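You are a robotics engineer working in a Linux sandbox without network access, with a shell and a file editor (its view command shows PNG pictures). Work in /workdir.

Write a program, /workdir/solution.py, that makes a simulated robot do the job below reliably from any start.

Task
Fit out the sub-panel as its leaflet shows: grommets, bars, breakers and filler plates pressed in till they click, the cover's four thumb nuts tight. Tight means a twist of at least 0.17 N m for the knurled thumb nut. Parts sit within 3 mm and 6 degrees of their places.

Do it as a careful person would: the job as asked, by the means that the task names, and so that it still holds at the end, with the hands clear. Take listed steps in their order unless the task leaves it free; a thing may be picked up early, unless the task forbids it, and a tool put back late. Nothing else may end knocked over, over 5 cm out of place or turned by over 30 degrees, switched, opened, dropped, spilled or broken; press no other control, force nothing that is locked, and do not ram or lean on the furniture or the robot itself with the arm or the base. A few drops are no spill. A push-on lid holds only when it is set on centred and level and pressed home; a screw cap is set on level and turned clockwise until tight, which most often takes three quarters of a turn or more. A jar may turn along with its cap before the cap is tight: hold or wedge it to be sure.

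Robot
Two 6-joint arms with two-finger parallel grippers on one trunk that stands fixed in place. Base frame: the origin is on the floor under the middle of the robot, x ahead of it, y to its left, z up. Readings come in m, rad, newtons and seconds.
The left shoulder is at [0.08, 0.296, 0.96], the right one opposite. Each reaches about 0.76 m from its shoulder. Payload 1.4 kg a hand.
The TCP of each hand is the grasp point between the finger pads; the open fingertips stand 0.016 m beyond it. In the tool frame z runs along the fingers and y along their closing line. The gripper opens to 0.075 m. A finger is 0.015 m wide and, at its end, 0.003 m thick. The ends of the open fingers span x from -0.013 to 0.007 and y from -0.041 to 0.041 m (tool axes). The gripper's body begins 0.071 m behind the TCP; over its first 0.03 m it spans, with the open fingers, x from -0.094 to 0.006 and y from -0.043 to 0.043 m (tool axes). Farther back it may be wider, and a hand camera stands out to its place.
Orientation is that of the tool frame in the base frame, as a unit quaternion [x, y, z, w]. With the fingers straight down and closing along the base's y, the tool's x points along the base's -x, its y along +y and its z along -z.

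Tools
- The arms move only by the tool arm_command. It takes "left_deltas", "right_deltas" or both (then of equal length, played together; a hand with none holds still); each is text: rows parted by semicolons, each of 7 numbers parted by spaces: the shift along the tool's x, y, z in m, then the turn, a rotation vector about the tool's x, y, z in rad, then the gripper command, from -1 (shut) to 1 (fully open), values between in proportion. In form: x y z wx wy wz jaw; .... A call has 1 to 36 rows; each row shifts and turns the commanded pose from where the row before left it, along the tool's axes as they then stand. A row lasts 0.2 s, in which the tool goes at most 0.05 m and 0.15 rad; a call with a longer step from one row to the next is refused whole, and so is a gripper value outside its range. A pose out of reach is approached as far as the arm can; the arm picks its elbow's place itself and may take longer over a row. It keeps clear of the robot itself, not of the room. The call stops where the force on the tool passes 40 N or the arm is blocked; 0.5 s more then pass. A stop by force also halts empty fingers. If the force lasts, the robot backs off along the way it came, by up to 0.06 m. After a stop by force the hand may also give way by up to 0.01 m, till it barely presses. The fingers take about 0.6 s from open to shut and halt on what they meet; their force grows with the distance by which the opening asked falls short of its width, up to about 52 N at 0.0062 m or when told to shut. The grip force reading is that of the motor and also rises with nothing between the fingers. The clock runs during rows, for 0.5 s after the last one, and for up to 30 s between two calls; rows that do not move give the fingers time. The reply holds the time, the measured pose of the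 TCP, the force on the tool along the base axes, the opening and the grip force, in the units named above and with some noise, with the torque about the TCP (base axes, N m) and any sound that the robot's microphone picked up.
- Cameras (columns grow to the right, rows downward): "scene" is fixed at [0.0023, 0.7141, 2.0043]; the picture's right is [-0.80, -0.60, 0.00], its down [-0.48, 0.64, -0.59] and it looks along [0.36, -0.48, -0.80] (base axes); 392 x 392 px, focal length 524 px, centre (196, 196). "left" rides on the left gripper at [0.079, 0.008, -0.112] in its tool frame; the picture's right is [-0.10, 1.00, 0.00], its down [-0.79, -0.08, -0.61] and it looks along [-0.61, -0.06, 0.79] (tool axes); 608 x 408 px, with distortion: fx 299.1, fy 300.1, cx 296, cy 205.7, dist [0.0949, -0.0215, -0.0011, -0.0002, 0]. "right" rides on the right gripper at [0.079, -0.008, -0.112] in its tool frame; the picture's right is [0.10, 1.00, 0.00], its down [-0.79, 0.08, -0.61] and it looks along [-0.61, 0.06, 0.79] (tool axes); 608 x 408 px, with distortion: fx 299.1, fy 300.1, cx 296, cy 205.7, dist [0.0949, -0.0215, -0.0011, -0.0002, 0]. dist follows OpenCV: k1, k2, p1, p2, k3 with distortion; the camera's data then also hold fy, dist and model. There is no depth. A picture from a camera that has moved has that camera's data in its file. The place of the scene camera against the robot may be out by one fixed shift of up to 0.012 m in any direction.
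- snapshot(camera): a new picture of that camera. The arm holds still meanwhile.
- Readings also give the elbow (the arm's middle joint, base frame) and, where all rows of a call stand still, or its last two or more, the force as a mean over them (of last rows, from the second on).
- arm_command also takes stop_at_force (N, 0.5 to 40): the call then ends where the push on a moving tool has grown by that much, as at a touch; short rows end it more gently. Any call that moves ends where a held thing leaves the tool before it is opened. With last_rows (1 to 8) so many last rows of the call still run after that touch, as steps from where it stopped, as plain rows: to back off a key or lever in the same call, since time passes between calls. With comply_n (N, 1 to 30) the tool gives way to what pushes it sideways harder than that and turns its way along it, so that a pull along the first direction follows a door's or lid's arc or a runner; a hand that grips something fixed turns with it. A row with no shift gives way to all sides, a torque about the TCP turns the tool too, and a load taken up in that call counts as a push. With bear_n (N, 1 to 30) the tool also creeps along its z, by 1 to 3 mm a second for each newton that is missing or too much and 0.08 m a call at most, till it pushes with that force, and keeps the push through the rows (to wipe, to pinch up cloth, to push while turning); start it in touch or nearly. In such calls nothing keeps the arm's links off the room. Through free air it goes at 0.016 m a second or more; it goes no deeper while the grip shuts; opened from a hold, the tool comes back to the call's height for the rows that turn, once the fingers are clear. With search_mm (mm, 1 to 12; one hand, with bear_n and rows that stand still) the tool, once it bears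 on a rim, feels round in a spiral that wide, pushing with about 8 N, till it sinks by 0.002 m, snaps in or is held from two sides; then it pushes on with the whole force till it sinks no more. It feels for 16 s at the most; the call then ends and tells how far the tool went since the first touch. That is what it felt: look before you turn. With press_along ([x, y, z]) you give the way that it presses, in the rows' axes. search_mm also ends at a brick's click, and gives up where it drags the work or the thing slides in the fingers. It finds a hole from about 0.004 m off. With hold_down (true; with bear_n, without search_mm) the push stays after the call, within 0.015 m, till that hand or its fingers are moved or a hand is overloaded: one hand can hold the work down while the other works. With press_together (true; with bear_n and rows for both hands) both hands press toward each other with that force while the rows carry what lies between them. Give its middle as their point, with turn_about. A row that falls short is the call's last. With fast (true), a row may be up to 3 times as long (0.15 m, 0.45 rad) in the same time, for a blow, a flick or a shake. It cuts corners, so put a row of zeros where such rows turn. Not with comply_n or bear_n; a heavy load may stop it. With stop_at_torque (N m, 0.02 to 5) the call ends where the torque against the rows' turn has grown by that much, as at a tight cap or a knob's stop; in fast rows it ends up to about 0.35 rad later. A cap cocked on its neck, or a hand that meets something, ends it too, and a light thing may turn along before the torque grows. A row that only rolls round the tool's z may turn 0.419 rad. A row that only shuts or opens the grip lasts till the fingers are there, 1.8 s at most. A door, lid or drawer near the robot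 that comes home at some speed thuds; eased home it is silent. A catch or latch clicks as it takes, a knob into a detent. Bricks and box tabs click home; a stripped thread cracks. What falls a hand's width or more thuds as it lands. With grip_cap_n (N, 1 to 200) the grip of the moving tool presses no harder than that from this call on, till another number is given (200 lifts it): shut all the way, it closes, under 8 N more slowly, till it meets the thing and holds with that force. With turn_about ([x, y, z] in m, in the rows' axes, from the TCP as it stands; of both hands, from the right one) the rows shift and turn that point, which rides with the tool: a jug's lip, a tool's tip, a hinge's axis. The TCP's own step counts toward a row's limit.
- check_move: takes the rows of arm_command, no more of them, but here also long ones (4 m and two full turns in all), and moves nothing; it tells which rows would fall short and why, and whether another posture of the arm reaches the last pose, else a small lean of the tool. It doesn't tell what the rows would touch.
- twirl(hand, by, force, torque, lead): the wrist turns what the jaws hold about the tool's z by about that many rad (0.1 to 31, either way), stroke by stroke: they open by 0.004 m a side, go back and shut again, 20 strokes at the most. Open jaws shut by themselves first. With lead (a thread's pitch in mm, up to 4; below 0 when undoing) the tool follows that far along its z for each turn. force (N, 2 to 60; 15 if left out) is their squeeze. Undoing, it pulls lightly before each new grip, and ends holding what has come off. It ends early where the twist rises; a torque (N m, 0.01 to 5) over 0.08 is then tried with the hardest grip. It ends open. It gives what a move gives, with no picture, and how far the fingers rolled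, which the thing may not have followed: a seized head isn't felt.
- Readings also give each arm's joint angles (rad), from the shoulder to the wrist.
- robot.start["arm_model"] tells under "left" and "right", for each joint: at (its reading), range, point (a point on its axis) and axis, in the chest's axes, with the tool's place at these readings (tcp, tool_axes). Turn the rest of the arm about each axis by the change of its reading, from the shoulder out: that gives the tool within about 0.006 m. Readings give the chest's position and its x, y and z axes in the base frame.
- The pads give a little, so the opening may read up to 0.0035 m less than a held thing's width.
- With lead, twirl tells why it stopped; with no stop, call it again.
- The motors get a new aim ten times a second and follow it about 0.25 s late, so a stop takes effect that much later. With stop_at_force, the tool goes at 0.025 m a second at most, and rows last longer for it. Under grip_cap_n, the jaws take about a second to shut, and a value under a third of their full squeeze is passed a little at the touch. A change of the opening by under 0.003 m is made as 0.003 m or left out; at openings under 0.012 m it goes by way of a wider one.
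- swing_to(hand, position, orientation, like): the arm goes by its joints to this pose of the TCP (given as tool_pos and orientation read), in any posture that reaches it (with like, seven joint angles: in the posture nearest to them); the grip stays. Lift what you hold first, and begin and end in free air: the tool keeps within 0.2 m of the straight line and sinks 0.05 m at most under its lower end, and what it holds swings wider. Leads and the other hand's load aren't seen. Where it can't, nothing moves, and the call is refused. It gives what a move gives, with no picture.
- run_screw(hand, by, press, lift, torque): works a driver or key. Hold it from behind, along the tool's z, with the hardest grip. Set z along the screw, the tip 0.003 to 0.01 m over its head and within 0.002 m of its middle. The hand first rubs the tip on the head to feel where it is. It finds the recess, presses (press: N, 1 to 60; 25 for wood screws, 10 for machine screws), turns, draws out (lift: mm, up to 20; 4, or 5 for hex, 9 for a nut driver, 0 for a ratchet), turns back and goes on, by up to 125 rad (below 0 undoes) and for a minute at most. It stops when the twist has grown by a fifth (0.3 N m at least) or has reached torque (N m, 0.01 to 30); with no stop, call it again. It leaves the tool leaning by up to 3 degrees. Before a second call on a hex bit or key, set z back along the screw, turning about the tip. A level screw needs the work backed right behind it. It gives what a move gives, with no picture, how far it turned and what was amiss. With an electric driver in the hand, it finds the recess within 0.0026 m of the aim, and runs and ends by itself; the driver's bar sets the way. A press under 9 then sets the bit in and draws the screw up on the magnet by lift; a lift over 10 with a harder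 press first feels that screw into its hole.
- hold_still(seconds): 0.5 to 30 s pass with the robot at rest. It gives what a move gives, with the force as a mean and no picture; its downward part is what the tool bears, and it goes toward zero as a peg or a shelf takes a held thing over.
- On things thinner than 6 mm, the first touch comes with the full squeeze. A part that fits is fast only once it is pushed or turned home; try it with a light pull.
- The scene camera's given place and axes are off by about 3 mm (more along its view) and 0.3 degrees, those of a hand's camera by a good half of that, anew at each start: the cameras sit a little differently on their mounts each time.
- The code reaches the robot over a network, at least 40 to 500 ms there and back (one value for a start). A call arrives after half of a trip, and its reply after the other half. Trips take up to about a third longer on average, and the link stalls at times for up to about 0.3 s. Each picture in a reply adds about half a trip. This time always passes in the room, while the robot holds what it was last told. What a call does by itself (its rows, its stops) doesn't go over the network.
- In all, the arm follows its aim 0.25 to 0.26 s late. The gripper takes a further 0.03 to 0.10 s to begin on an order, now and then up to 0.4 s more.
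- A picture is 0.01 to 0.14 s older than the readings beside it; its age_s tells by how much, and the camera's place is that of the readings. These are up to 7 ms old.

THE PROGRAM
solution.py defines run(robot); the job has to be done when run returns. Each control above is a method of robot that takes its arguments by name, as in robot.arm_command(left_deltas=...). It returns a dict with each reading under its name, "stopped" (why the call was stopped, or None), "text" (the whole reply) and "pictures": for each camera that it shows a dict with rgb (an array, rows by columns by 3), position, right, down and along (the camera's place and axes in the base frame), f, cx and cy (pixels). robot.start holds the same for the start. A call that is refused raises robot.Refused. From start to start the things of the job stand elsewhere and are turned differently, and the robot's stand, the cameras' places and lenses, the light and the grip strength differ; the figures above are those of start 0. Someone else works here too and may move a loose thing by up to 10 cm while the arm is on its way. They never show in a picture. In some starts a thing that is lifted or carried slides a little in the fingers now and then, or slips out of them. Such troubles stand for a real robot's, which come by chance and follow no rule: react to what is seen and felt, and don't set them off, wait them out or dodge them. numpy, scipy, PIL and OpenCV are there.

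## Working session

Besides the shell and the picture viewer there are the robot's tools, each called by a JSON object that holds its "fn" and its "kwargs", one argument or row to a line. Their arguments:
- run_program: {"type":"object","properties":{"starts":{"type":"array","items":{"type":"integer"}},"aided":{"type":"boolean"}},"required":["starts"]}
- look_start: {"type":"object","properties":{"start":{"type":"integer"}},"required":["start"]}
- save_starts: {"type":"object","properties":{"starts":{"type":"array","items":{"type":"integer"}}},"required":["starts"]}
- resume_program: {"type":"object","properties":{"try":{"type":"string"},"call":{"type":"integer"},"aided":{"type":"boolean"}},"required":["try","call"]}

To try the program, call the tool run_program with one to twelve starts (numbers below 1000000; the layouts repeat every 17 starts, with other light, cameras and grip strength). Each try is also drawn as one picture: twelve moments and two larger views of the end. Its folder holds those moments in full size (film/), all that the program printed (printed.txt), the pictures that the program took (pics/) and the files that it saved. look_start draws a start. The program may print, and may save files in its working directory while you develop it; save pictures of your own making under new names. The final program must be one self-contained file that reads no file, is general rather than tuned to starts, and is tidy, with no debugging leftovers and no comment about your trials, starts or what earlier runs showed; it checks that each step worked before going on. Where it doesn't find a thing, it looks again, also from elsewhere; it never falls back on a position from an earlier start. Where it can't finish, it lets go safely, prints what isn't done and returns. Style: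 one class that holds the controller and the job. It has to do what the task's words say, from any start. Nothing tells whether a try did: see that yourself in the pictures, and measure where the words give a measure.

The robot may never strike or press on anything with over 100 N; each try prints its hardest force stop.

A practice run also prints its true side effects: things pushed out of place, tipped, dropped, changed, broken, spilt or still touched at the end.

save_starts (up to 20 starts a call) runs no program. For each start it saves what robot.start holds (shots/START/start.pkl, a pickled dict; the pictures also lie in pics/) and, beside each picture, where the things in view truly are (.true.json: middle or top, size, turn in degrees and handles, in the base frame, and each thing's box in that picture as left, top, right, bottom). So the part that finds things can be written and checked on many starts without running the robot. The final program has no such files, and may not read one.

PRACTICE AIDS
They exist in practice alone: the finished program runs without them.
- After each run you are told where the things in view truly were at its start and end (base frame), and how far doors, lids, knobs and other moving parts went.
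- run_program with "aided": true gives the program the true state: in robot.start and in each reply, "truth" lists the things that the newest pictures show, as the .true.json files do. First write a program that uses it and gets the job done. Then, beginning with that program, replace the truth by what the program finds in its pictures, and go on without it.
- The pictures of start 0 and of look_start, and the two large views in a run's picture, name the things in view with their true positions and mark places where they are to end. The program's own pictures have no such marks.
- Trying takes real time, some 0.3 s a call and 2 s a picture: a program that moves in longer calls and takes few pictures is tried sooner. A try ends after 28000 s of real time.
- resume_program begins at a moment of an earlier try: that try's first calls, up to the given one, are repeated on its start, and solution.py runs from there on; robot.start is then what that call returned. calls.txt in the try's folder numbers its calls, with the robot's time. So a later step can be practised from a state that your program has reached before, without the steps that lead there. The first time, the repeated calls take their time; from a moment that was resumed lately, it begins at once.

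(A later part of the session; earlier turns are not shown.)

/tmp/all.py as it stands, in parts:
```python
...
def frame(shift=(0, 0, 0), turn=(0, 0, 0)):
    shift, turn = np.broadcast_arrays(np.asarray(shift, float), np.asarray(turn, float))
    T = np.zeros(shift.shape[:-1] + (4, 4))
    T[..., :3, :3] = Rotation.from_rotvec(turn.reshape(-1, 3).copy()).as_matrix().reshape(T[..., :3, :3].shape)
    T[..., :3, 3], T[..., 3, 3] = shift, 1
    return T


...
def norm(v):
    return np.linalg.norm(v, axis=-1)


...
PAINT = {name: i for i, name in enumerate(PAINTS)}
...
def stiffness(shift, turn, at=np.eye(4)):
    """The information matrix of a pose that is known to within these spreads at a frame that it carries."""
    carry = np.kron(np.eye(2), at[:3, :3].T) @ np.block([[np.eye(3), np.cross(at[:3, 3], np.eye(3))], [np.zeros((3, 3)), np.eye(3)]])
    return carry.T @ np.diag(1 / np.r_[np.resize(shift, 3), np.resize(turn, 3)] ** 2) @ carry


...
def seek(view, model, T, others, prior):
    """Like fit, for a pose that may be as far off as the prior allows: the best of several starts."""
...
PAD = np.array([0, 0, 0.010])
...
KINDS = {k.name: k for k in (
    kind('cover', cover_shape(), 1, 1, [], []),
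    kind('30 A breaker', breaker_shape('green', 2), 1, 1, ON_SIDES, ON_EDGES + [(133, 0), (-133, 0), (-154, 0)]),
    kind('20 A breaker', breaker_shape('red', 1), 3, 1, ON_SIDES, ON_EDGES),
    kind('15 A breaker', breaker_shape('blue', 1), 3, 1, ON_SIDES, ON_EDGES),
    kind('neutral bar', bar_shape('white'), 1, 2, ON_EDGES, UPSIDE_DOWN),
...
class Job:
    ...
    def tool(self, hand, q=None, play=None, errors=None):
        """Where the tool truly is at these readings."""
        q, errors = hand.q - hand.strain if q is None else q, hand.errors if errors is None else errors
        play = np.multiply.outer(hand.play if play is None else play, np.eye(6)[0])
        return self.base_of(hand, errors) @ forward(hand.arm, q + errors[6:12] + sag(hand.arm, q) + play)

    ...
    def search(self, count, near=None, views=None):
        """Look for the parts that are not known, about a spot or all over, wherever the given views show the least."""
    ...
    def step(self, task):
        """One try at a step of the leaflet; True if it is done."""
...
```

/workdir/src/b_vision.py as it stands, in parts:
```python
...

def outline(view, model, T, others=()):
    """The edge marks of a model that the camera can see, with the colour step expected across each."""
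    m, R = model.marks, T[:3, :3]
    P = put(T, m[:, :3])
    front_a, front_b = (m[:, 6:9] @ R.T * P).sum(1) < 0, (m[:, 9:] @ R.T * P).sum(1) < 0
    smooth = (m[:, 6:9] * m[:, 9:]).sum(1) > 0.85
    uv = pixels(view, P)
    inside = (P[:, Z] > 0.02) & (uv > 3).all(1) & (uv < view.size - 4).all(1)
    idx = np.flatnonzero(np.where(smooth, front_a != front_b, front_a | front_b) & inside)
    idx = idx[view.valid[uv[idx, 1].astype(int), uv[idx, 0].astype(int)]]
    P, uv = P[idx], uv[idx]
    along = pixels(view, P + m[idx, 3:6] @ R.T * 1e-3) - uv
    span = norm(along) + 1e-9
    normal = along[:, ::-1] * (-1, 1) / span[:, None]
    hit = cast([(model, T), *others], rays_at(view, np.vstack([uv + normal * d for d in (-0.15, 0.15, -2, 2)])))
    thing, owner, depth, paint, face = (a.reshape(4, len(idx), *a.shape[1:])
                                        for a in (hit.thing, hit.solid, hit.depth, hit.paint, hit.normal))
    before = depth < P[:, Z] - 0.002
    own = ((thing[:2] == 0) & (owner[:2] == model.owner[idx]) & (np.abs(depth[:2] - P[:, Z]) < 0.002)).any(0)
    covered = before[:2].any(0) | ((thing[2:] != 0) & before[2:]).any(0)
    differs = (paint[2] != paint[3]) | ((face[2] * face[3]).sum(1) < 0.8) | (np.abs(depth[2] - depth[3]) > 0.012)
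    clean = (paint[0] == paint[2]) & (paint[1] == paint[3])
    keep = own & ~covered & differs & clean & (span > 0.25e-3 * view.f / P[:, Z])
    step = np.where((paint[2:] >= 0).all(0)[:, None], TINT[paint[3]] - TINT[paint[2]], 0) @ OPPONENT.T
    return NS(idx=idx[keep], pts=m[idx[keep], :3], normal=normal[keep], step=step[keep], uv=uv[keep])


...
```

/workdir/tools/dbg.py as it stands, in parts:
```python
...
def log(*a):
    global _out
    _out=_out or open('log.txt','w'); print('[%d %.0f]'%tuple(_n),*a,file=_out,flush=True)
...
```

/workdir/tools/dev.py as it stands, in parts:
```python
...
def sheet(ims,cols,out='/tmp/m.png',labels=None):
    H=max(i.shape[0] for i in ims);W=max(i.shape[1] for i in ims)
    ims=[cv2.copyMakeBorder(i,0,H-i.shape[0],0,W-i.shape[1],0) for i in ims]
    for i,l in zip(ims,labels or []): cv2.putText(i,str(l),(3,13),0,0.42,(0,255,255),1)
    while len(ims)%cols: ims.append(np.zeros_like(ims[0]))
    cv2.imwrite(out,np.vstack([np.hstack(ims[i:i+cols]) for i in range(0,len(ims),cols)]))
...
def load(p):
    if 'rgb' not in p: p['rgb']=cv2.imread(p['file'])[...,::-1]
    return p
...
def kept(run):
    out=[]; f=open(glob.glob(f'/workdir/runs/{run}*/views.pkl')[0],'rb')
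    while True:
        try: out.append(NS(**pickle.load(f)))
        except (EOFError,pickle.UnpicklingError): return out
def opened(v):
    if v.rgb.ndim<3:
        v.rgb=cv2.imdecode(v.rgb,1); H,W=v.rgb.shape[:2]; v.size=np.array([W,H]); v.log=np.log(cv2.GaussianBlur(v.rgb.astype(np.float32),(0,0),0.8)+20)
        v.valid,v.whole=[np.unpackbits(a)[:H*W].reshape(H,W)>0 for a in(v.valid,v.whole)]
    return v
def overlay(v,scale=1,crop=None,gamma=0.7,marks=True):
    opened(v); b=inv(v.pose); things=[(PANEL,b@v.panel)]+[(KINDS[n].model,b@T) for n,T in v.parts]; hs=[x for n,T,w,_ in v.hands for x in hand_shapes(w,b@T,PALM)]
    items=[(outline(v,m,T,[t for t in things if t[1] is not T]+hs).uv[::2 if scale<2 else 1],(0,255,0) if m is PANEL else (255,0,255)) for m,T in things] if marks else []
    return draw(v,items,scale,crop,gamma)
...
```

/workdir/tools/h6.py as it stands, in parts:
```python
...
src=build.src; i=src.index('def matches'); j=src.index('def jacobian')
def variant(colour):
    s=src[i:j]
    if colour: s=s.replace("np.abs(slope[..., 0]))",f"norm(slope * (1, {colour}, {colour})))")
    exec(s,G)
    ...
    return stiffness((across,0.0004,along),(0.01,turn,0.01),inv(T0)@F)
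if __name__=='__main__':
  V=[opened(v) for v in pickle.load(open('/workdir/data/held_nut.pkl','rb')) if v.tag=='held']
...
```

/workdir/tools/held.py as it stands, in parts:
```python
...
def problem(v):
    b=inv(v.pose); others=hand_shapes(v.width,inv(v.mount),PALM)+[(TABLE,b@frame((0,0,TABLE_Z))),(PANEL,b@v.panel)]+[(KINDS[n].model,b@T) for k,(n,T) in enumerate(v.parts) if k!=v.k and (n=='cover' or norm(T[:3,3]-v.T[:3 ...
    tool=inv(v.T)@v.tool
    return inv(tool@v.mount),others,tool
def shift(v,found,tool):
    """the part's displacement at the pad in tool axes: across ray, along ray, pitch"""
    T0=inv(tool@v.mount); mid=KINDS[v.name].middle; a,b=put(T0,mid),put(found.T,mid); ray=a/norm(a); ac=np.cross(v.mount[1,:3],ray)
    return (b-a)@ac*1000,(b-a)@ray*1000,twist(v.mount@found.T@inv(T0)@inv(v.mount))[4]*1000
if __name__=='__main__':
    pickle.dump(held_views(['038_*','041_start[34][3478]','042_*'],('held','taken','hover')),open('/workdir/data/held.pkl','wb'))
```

```bash
cd /workdir/tools; cat > h7.py <<'EOF'
from h6 import *
def painted(model,which): return NS(**{**vars(model),'solids':[NS(**{**vars(s),'paint':-1}) if which=='all' or which=='metal' and s.paint==PAINT['metal'] else s for s in model.solids]})
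def variant2(on):
    s=src[i:j]; o=src[src.index('def outline'):i]
    if on:
        o=o.replace("step=step[keep], uv","step=step[keep], vague=(paint[2:] < 0).any(0)[keep], uv")
        s=s.replace("np.abs(slope[..., 0]))","np.where(marks.vague[:, None], norm(slope), np.abs(slope[..., 0])))")
    exec(o+s,G)
if __name__=='__main__':
  variant2(1)
  A=[v for v in pickle.load(open('/workdir/data/held.pkl','rb')) if v.tag=='held']
  for k in eval(sys.argv[1]):
    V=[opened(v) for v in A if k in v.name][-45:]
    for which in ('none','metal','all'):
        if which=='metal' and k not in('nut','bar'): continue
        S=[]
        for v in V:
            M=painted(KINDS[v.name].model,which); T0,others,tool=problem(v); f=seek(v,M,T0,others,stiffness((0.007,0.0004,0.007),(0.01,0.25,0.01),tool@frame(PAD)))
            g=seek(v,M,T0,others,stiffness((0.0015,0.0004,0.0015),(0.01,0.012,0.01),tool@frame(PAD)))
            if f and g: S.append([f.score,*shift(v,f,tool),g.score,*shift(v,g,tool)])
        S=np.array(S); q=lambda c,r=1:np.quantile(S[:,c],(.05,.5,.95)).round(r)
        print(k,which,len(S),'tight score',q(4,2),'across',q(5),'| free gain',np.quantile(S[:,0]-S[:,4],(.5,.9,1)).round(2),'along',q(2),'pitch',q(3,0),flush=True)
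    for v in V: v.log=v.rgb=None
EOF
./par h7.py "['nut','grommet','filler','cover']" "['bar','30 A','20 A']"
```

```text
nut none 45 tight score [0.1  0.42 0.83] across [-1.2  0.2  0.9] | free gain [0.03 0.11 0.14] along [-3.7 -0.1  3.8] pitch [-69.   2.  62.]
nut metal 45 tight score [0.32 0.73 0.88] across [-1.1  0.2  1. ] | free gain [0.01 0.08 0.1 ] along [-2.9  0.3  3. ] pitch [-18.   2.  19.]
nut all 44 tight score [0.33 0.67 0.88] across [-1.1  0.2  0.9] | free gain [0.02 0.07 0.15] along [-1.7  0.   1.8] pitch [-31.   3.  16.]
grommet none 45 tight score [0.38 0.6  0.87] across [-0.8  0.2  1.3] | free gain [0.01 0.06 0.11] along [-3.2 -0.2  1.8] pitch [-4.  3. 10.]
grommet all 45 tight score [0.44 0.66 0.85] across [-0.7  0.2  1.1] | free gain [0.01 0.09 0.17] along [-2.1 -0.2  1.8] pitch [-3.  3. 41.]
filler none 45 tight score [0.49 0.66 0.78] across [-1.3 -0.2  1.2] | free gain [0.01 0.08 0.14] along [-2.9  0.3  2.1] pitch [-120.    7.   20.]
filler all 45 tight score [0.49 0.67 0.79] across [-1.4 -0.2  1.2] | free gain [0.02 0.06 0.14] along [-2.9  0.2  2.1] pitch [-122.    5.   20.]
cover none 25 tight score [0.62 0.73 0.81] across [-0.8  0.1  1. ] | free gain [0.   0.   0.05] along [-1.1 -0.2  1.1] pitch [-26.  -6.   1.]
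cover all 25 tight score [0.56 0.67 0.75] across [-0.8  0.   0.8] | free gain [0.   0.02 0.09] along [-1.3 -0.2  1.2] pitch [-27.  -4.   3.]
bar none 45 tight score [0.47 0.65 0.91] across [-0.5  0.2  1.4] | free gain [0.01 0.05 0.16] along [-5.9 -1.6  1.4] pitch [-39.   2.  75.]
bar metal 45 tight score [0.48 0.66 0.93] across [-0.5  0.3  1.4] | free gain [0.01 0.05 0.2 ] along [-5.2 -1.7  1.3] pitch [-38.   2.  69.]
bar all 45 tight score [0.44 0.63 0.91] across [-0.7  0.3  1.3] | free gain [0.06 0.39 0.4 ] along [-5.2 -1.   2.7] pitch [-91.   4.  60.]
30 A none 26 tight score [0.47 0.6  0.75] across [-1.  -0.2  0.9] | free gain [0.01 0.03 0.05] along [-1.3 -0.1  0.9] pitch [-27.  -6.  17.]
30 A all 26 tight score [0.49 0.65 0.72] across [-0.9 -0.2  1.2] | free gain [0.01 0.05 0.06] along [-2.2 -0.3  2.2] pitch [-34.  -5.   7.]
20 A none 45 tight score [0.42 0.59 0.72] across [-1.5 -0.1  0.9] | free gain [0.01 0.06 0.09] along [-2.4 -0.2  1.7] pitch [-20.  -2.  18.]
20 A all 45 tight score [0.45 0.61 0.7 ] across [-1.6 -0.2  1. ] | free gain [0.02 0.08 0.11] along [-2.8 -0.6  1.4] pitch [-26.  -2.  19.]
```

```bash
cd /workdir; tools/sg 042_start51 0,1 | cut -c1-330; echo; tools/sg 042_start54 7,14,17 | cut -c1-330; echo; tools/sg 042_start55 14 | cut -c1-250; echo; tools/sg 042_start57 1,3,11 | cut -c1-250
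```

```text
found cover (.52 -.451) 0.61 354619 | found 20 A (.611 .142) 0.52 18983 | found 30 A (.527 .287) 0.71 17956 | found 20 A (.664 .395) 0.74 15734 | found 15 A (.491 .111) 0.62 13137 | found 15 A (.635 .219) 0.61 10119 | found 15 A (.727 .21) 0.66 8180 | found 20 A (.534 .203) 0.68 7489 | found filler plate (.39 .088) 0.63 13318 | 
41 pick grommet right d0 v0.67 >seat ease 0.90 (.366 .209) | seat right d0 v0.55 | dn -2.8 2.4 3.4 | dn -0.5 -0.1 10.2 | dn -3.1 2.7 3.3
134 FAILED hole 1 | seat right d0 v0.11 | dn -1.8 2.3 1.6 | dn -1.9 1.3 -0.4 | dn -0.1 0.8 -0.5
226 FAILED hole 1
237 pick grommet right d1 v0.28 >seat ease 0.87 (.34 -.03) | seat right d0 v0.47 | dn -0.2 -0.3 -0.5 | click14
272 pick grommet right d0 v0.74 >seat ease 0.90 (.372 -.125)
272 pick grommet right d0 v0.74 >seat ease 0.90 (.372 -.125) | closed 0.0/27.0 | FORGET grommet (.372 -.124) v31
281 SETBACK hole 2 the fingers missed the part | SEARCH 3 | found grommet (.381 -.026) 0.83 2604
287 pick grommet right d0 v0.66 >seat ease 0.90 (.381 -.026) | seat right d0 v0.84 | dn -0.0 0.7 0.2 | click14
327 PUSH grommet left v0.12 (.711 .03) (.001 .038) stick

393 pick 20 A left d1 v0.39 >hand over ease 0.98 (.501 .32) | FORGET 20 A (.502 .319) v53
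406 SETBACK slot 5 the fingers missed the part | SEARCH 3 | found 20 A (.5 .319) 0.61 27481
412 pick 20 A left d1 v0.33 >hand over ease 0.98 (.5 .319)
421 hand over left d1 v0.34 | seat right d0 v0.98 | ends [56, 12] | ends [55, 16] | dn -0.3 0.2 0.9 | click14
453 pick 20 A right d1 v0.12 >stand ease 0.52 (.621 -.042)
wound 6.2 True
943 pick nut right d0 v0.97 >seat ease 0.98 (.326 -.485) | closed 0.0/24.0 | FORGET nut (.326 -.484) v105
951 SETBACK stud 2 the fingers missed the part | SEARCH 3 | found nut (.265 -.518) 0.69 2955
958 pick nut right d0 v0.88 >seat ease 0.98 (.265 -.518) | seat right d0 v0.98 | dn 0.9 0.9 5.1 | arc right 147 lean 18 | wound 6.2 True
1111 pick nut right d0 v1.01 >seat ease 1.00 (.327 -.108)
wound 6.5 True
1433 pick filler plate right d1 v0.17 >seat ease 0.96 (.3 .05) | seat right d0 v0.67 | dn -0.6 0.7 3.4 | dn -0.3 0.9 3.1 | dn -0.1 1.2 3.4 | dn -1.2 -1.1 3.1 | dn -1.2 2.1 3.5 | dn -0.6 0.4 4.7 | dn 0.2 -0.3 8.0 | dn 0.6 1.0 4.7 | dn 0.2 1.5 2.7 | dn -1.1 0.6 2.7
1580 FAILED slot 9 | seat right d0 v0.21 | dn 0.1 1.0 4.7 | dn -0.5 -0.4 4.6 | dn 0.2 0.7 5.1 | dn -0.1 4.5 0.0 | click14
1646 pick filler plate right d0 v0.61 >seat ease 0.86 (.338 -.027)

wound 6.1 True
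816 pick nut right d0 v0.90 >seat ease 0.95 (.376 -.139) | seat right d0 v0.95
832 SETBACK stud 2 the part does not show in the fingers | seat right d0 v0.95 | dn -0.1 1.2 19.6 | dn -1.1 -2.3 19.6 | dn -0.9 1.3 19.3 | dn -0.7 0.8 19.5 | dn -0.4 -3.0 8.7 | arc right 105 lean 36 | wound 6.2 True
1068 pick nut right d0 v1.01 >seat ease 1.00 (.321 -.136)

69 pick grommet right d0 v0.56 >seat ease 0.75 (.215 .078)
72 pick grommet right d0 v0.44 >seat ease 0.93 (.211 .078) | seat right d0 v0.43 | dn -0.5 1.0 2.4 | dn -1.2 1.5 2.6 | dn -0.6 0.2 2.4
137 FAILED hole 2 | seat right d0 v0.12 | dn -1.2 0.7 3.8 | dn -2.0 0.4 2.8 | dn -1.6 0.5 2.9
205 FAILED hole 2
214 pick grommet left d0 v0.69 >seat ease 0.90 (.26 -.09) | closed 0.0/27.0 | FORGET grommet (.261 -.089) v32
229 SETBACK hole 2 the fingers missed the part | SEARCH 3 | found grommet (.272 -.144) 0.91 5232
235 pick grommet left d0 v0.71 >seat ease 0.90 (.272 -.144) | seat left d0 v0.81 | dn 1.0 1.8 9.5 | dn 2.6 1.2 7.8 | dn 0.6 -0.6 1.6 | click20
298 pick grommet left d1 v0.26 >stand ease 0.65 (.301 -.168)
371 ASIDE 15 A right v0.45 extra 1 (.154 -.4)
373 SETBACK the white seat row 9 (row 9: the arm would meet the robot's body; short by 0.003 m and 0.017 rad)
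374 ASIDE 15 A right v0.53 extra 2 (.154 -.4) | FORGET 15 A (.154 -.4) v52 | SEARCH 2
380 ASIDE 15 A right v0.46 extra 1 (.254 .017)
    ... 1 more alike
398 pick neutral bar left d1 v0.39 >hand over ease 0.87 (.332 .347)
408 hand over left d1 v0.55 | seat right d0 v0.98 | dn 0.5 1.3 2.3 | click14
456 pick ground bar left d1 v0.46 >hand over ease 0.87 (.428 .474)
843 SETBACK slot 8 no 15 A within reach | SEARCH 8 | found 15 A (.492 .262) 0.64 8567
862 pick 15 A left d0 v0.47 >seat ease 0.90 (.492 .262) | seat left d0 v0.77 | ends [27, 15] | ends [36, 16] | dn -0.7 0.1 2.5 | click14
898 pick cover right d1 v0.49 >stand ease 1.00 (.383 -.357)
```

```bash
cd /workdir; f() { sed -n "/^\[$2 /,/^\[$3 /p" runs/$1/log.txt | grep "thrust\|down\|wiggled\|held\|reply\|local" | sed 's/^\[\([0-9]*\) [0-9]*\] */\1 /; s/  */ /g' | cut -c1-90 | tr '\n' ';'; echo; echo; }; f 042_start51 41 134 | cut -c1-2200; f 042_start57 72 137 | cut -c1-2000; f 042_start54 1433 1520 | cut -c1-1500
```

```text
59 view 17 held;59 held 0.50 66 [ 1.2 0. 1. -0.1 1.5 0.1];59 held 0.58 66 [-0.6 0.1 3.7 -0.3 1.7 0.2];59 held 0.60 65 [-1.1 0.1 4.5 -0.3 3.4 0.2];61 held 0.68 66 [-0. 0. 0. 0. 0.1 0.1];61 local 0.22 413 [-0.9 -1. 0.7 1.5 -1.2 1.1];71 held 0.77 44 [ 0.1 -0. 0.1 -0.1 7.3 0.1];71 local 0.22 338 [-1.3 -0.2 2. -0.7 -2.3 0.4];87 down 11 -2.8 2.8 3.1 | -2.8 2.4 3.4 |;88 wiggled [-2.2 3.6 3.9];89 thrust 14 [-0.9 1.8 3.9] [ 0.3 -0.7 0.1] False;90 thrust 20 [-0.4 1.6 11.4] [ 0.2 -0.8 0.1] False;91 reply: stopped in row 12 (right hand): the arm was blocked (hand on something ;92 thrust 25 [-2.3 0.9 4.4] [ 0.3 -0.8 0.3] False;94 held 0.74 70 [-0.1 -0. -0. -0.4 8.4 0.2];94 local 0.25 329 [ 0.6 -0.8 1.7 1.5 -0. -0.1];108 down 9 -1.6 2.5 11.8 | -0.5 -0.1 10.2 |;109 wiggled [-2.9 3.9 3.5];110 thrust 14 [-1.5 4.1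 9.7] [ 0.5 -1.2 0.1] False;111 reply: stopped in row 14 (right hand): the arm was blocked (hand on something ;112 thrust 22 [-3.2 3. 3.2] [ 0.2 -1.1 0.3] False;113 reply: stopped in row 10 (right hand): the arm was blocked (hand on something ;114 thrust 30 [-1.6 -0.9 -1.2] [-0. -0.6 0.5] False;116 held 0.80 44 [ 0. -0. 0. -0.1 -3.6 0.1];116 local 0.23 321 [ 0.2 1.1 0.7 0.3 -0.5 -1. ];128 down 11 -2.0 2.6 5.7 | -3.1 2.7 3.3 |;129 wiggled [-2.1 3.2 2.5];130 thrust 14 [-1. 2.6 5.2] [ 0.3 -0.7 0.4] False;131 reply: stopped in row 11 (right hand): the arm was blocked (hand on something ;132 thrust 25 [-2.1 3.6 2.9] [ 0.2 -0.7 0.7] False;133 reply: stopped in row 9 (right hand): the arm was blocked (hand on something ;

81 view 22 held;81 held 0.40 51 [ 0.7 0. 0.4 -0. -0.4 -0. ];81 held 0.41 51 [ 0.9 0. 0.2 -0. -0.3 0. ];81 held 0.42 51 [ 1. 0. -0.1 -0. -2. 0. ];83 held 0.83 51 [ 0.1 0.3 0. 1. 6.4 -0. ];83 local 0.64 933 [-0.1 0.1 0.6 -0.4 0.9 0.3];87 held 0.81 37 [0.1 0.1 0.1 0.2 5.2 0. ];87 local 0.64 739 [-0.1 -0.2 0.7 -1.1 1.2 0. ];98 down 9 -0.3 1.1 2.1 | -0.5 1.0 2.4 |;99 wiggled [-1.1 1.2 2.4];100 thrust 14 [-0.1 0.4 3.2] [ 0.1 -0.2 0.3] False;101 thrust 20 [-0.3 0. 2.4] [-0.2 -0.3 0.3] False;102 thrust 25 [-0.1 -0.3 1.8] [-0.1 -0.3 0.3] False;104 held 0.92 19 [ 0. -0. 0. -0.1 1.2 0. ];104 local 0.62 675 [ 0.2 -0.2 0.4 -0.7 0.1 0.4];114 down 8 -1.2 1.7 2.5 | -1.2 1.5 2.6 |;115 wiggled [-1.9 1.6 2.5];116 thrust 14 [ 0.8 -0.2 2.4] [-0.3 -0.3 0.1] False;117 thrust 22 [0.6 0.2 1.8] [-0.2 -0.3 0.5] False;118 reply: stopped in row 12 (right hand): the arm was blocked (hand on something ;119 thrust 30 [1.6 0.9 2. ] [ 0.5 -0.1 1. ] False;121 held 0.92 18 [ 0. 0. 0. 0.1 1.1 -0. ];121 local 0.61 695 [-0.9 0.3 0.4 -0.1 0.2 -2.2];132 down 7 -0.6 0.2 2.0 | -0.6 0.2 2.4 |;133 wiggled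 [-0.9 0.5 2. ];134 thrust 14 [ 0.5 -0.3 3.5] [ 0.2 -0.2 0.1] False;135 thrust 25 [-0.6 -0.6 2.1] [-0.3 -0.3 0.2] False;136 reply: stopped in row 11 (right hand): the arm was blocked (hand on something ;

1443 view 126 held;1443 held 0.61 92 [ 1. 0.4 0.5 -1.5 -1.4 3.4];1445 held 0.56 92 [ 0. 0.1 -0. -0.3 4.4 0. ];1445 local 0.59 99 [-0.5 0. 0. 0.2 0.4 0.3];1445 local 0.73 343 [-1.3 -1.3 0.4 0.6 -1.5 1.7];1449 held 0.47 91 [-0. 0. -0. -0.1 4.1 -1.1];1449 held 0.49 87 [ 0.8 0.1 -1.9 -0.4 -0.5 -0.2];1449 held 0.55 83 [ 1.2 0. -1.4 -0.4 66.9 -0.4];1449 local 0.52 75 [ 0.3 -0.1 -0.1 -0.1 -0.2 -0.2];1449 local 0.65 341 [-0.2 -0.2 -0.2 -0.8 -0.5 -0.1];1468 down 9 -0.7 0.7 3.3 | -0.6 0.7 3.4 |;1469 wiggled [0.4 0.3 3.4];1471 held 0.56 89 [-0.3 -0.3 -0.1 1.4 -8.6 -3.5];1471 local 0.31 34 [ 0. 0.2 0.2 0.2 -0.1 0. ];1471 local 0.61 335 [ 0.7 -0.4 0. 4.3 1. 0.4];1482 down 7 -0.4 0.7 2.8 | -0.3 0.9 3.1 |;1483 wiggled [-1.2 0.1 3.4];1485 held 0.56 78 [ 0.1 -0.1 0. 0.3 -5.7 -0.8];1485 local 0.24 40 [-0.1 0. 0. 0.1 0. 0.1];1485 local 0.65 340 [ 0.6 -1.4 0.3 3.6 0.6 0.7];1498 down 8 -0.2 1.6 3.0 | -0.1 1.2 3.4 |;1499 wiggled [1.1 1.1 3.5];1501 held 0.60 75 [-0. -0.1 -0. 1. -4.8 -0.1];1501 local 0.27 31 [-0. 0.1 0.1 0.1 -0. 0.1];1501 local 0.61 328 [ 0.9 -0.2 -0.2 4.7 1.2 0.4];1510 down 7 -1.6 -1.0 3.2 | -1.2 -1.1 3.1 |;1511 wiggled [-0.1 -0.9 3.3];1513 held 0.62 84 [ 0. -0. -0. -0.1 -2.8 0.4];1513 local 0.27 39 [-0.1 0.1 0.1 0.1 0. 0.1];1513 local 0.69 332 [ 0.5 -1.2 0.6 2.8 0.9 -0.1];1523 down 8 -0.8 2.9 2.8 | -1.2 2.1 3.5 |;1524 wiggled [-0.7 2.2 3.3];1526 held 0.46 77 [-0.1 -0. -0.1 0.3 -2.5 0.6];1526 held 0.49 102 [-2.3 0.1 -4.8 0.1 0.4 1.8];1526 held 0.60 81 [ 2.6 0.1 -7.2 0.1 -58. 1.9];1
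```

```bash
cd /workdir; tools/r <<'EOF'
ims=[];lab=[]
for run,idx in (('042_start51',[18,19]),('042_start57',[24,25]),('042_start54',[128,129])):
    V=kept(run)
    for i in idx: ims.append(overlay(V[i],1,gamma=0.9)); lab.append(f'{run[-2:]} {i}')
sheet(ims,3,labels=lab)
EOF
```

```text
(no output)
```

View /tmp/m.png

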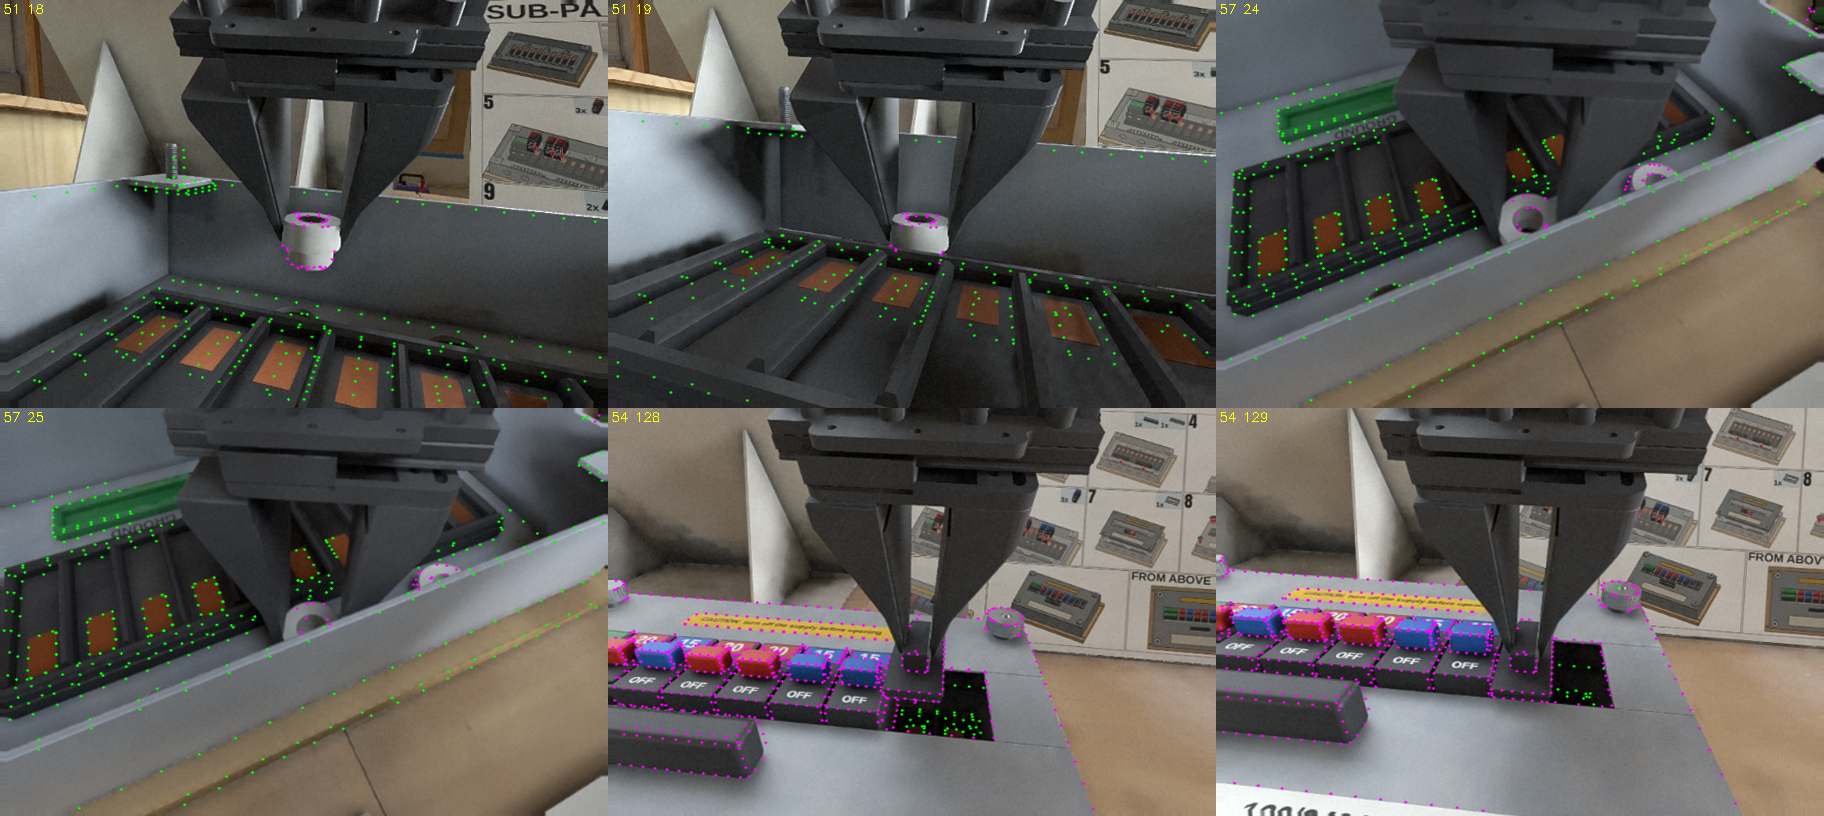

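```bash
cd /workdir; cat > tools/lf.py <<'EOF'
import sys,re,glob,numpy as np
nums=lambda s:[float(x) for x in re.findall(r'-?\d+\.?\d*',s)]
for pat in sys.argv[1:]:
  for f in sorted(glob.glob(f'/workdir/runs/{pat}/log.txt')):
    acc=[];grp=[];last=None;n=0;view=''
    def flush():
        global grp
        best=None
        for k,g in enumerate(grp):
            if g[0]>(best[1][0]+0.1 if best else 0.3): best=(k,g)
        if best and best[0]: acc.append('%s %.2f>%.2f (%.1f %.1f %.0f)'%(view,grp[0][0],best[1][0],best[1][2],best[1][4],best[1][6]))
        grp=[]
    for l in open(f):
        s=l.split('] ',1)[-1].strip()
        if s.startswith('held'): grp.append(nums(s)); continue
        flush()
        if s.startswith('view'): view=s.split()[1]+s.split()[2][:2]
        if s.startswith(('closed','CHECKPOINT')) and 'brought' not in s: acc=[];n=0
        if s.startswith('down'): n+=1; last=nums(s.split('|')[-2])[-3:]
        if s.startswith('wiggled'): last=nums(s)
        if s.startswith('RESULT') and acc: print(f.split('/')[-2][:3]+f.split('/')[-2][-2:],re.search('grommet|bar|breaker|cover|nut|filler',l)[0],n,last,'; '.join(acc)[:130])
EOF
python3 tools/lf.py '038_*' '041_start[34][3478]' '042_*'
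```

```text
03823 breaker 1 [0.0, 1.2, -1.3] 88ho 0.30>0.46 (1.8 -4.8 17)
03829 breaker 1 [-0.3, 0.9, -0.2] 67ta 0.49>0.62 (1.8 -2.3 36)
03829 breaker 2 [-1.2, 4.1, 2.8] 86ho 0.36>0.53 (1.7 -2.1 92)
03829 nut 1 [-0.2, 0.5, 1.8] 101ho 0.25>0.35 (2.8 -4.6 -38)
03829 filler 1 [-0.4, 1.2, -0.1] 124he 0.42>0.59 (3.3 -2.8 2)
03829 filler 1 [-0.7, 1.0, -0.3] 131he 0.42>0.55 (1.9 -3.7 0)
03832 grommet 1 [0.4, 0.0, 0.3] 44he 0.30>0.33 (-1.7 0.6 2)
03832 nut 7 [-0.5, -0.1, 9.0] 125he 0.47>0.58 (-3.3 2.4 -15)
03832 filler 2 [-1.0, -1.2, 2.7] 143he 0.48>0.59 (-0.2 -1.8 34); 146ho 0.41>0.60 (-2.2 1.4 -118)
03833 filler 1 [0.7, 3.9, 2.2] 146ho 0.42>0.59 (1.4 -1.9 97)
03835 breaker 1 [-0.0, 1.0, 1.5] 63ta 0.40>0.65 (2.0 -3.7 3)
03835 breaker 1 [0.3, 0.6, 1.2] 76ta 0.38>0.69 (1.1 -4.4 2)
03835 nut 1 [-0.2, -0.4, 6.8] 121he 0.28>0.34 (-0.3 1.0 -90)
03836 bar 2 [0.5, -0.7, 1.8] 33ho 0.48>0.59 (-0.9 2.1 -1)
03836 nut 1 [-0.6, 1.1, 7.0] 97he 0.23>0.32 (-2.0 0.6 -63)
03836 filler 1 [0.3, 1.5, 0.9] 110he 0.44>0.55 (-1.3 -2.1 -2)
03839 breaker 1 [-0.0, -0.6, -0.5] 81ta 0.23>0.61 (3.1 -5.1 7)
04134 grommet 1 [0.3, -0.6, -1.0] 25he 0.35>0.46 (-1.5 2.0 1)
04134 breaker 1 [-0.7, 1.6, -1.6] 132ho 0.48>0.59 (1.5 -3.5 6)
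04134 nut 1 [-1.2, -0.5, 6.1] 193he 0.50>0.61 (-3.4 0.7 -17)
04134 filler 1 [0.5, 2.5, -1.3] 205ho 0.36>0.50 (1.1 -3.5 0)
04143 breaker 1 [1.4, 3.2, -0.0] 103ta 0.34>0.57 (1.3 -5.9 -5)
04143 breaker 1 [-0.6, 2.4, 0.8] 124he 0.30>0.56 (2.1 -5.2 -6)
04143 filler 1 [-1.0, 3.7, -1.0] 186ho 0.37>0.49 (0.5 -2.3 1)
04148 bar 1 [-0.1, -0.7, 2.8] 58ta 0.35>0.54 (3.1 -2.5 30)
04148 nut 1 [0.1, -0.5, 7.2] 148he 0.33>0.44 (0.7 -0.5 -77); 150ho 0.49>0.62 (-0.1 1.6 114)
04251 nut 1 [1.6, 1.5, 3.5] 189he 0.44>0.56 (1.3 -3.4 46)
04254 nut 1 [0.9, 0.9, 5.1] 110he 0.43>0.56 (1.6 -3.7 26)
04254 nut 1 [-2.0, 2.4, 5.2] 121he 0.49>0.61 (1.7 -3.4 16)
04254 filler 14 [-0.8, 4.4, 0.1] 133ho 0.46>0.60 (2.6 -7.2 -58); 135ho 0.49>0.64 (0.9 -0.6 117)
04255 bar 1 [1.0, -1.4, 1.9] 36ho 0.48>0.61 (-1.1 2.1 -2)
04255 nut 5 [-0.4, -3.0, 8.7] 106ho 0.22>0.31 (-1.8 2.8 -58)
04255 nut 1 [-0.4, 1.2, 7.4] 115ho 0.27>0.31 (-1.9 0.4 -24)
04257 filler 2 [0.1, -0.1, 0.2] 153ho 0.47>0.60 (1.2 -3.0 0)
04257 filler 1 [-0.7, 0.7, 1.8] 159ho 0.45>0.60 (1.3 -0.6 -2)
04259 grommet 1 [-0.0, -1.0, 1.4] 26ho 0.45>0.56 (1.5 -2.0 -3)
04259 cover 1 [-2.8, -0.0, 2.0] 193ho 0.15>0.75 (-3.0 -9.1 18)
04259 nut 3 [1.2, 2.9, 4.0] 204he 0.27>0.35 (2.4 -2.2 1); 205ho 0.31>0.44 (1.8 -3.0 19)
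04265 nut 9 [-0.5, -0.7, 9.8] 151he 0.25>0.37 (-1.7 3.8 -30)
04265 nut 1 [-0.3, -0.4, 8.7] 165ho 0.24>0.33 (-0.6 2.6 26)
04265 nut 18 [0.1, -0.8, 20.7] 183he 0.28>0.32 (-1.4 1.2 2); 184ho 0.34>0.58 (-3.2 4.3 -46)
```

```bash
cd /workdir; wc -l src/*
```

```text
   176 src/a_geom.py
   338 src/b_vision.py
    88 src/c_models.py
   175 src/d_parts.py
   163 src/e_job.py
   265 src/f_motion.py
   196 src/g_find.py
   141 src/h_plan.py
   311 src/i_act.py
   168 src/i_free.py
   209 src/j_seat.py
    85 src/k_run.py
  2315 total
```

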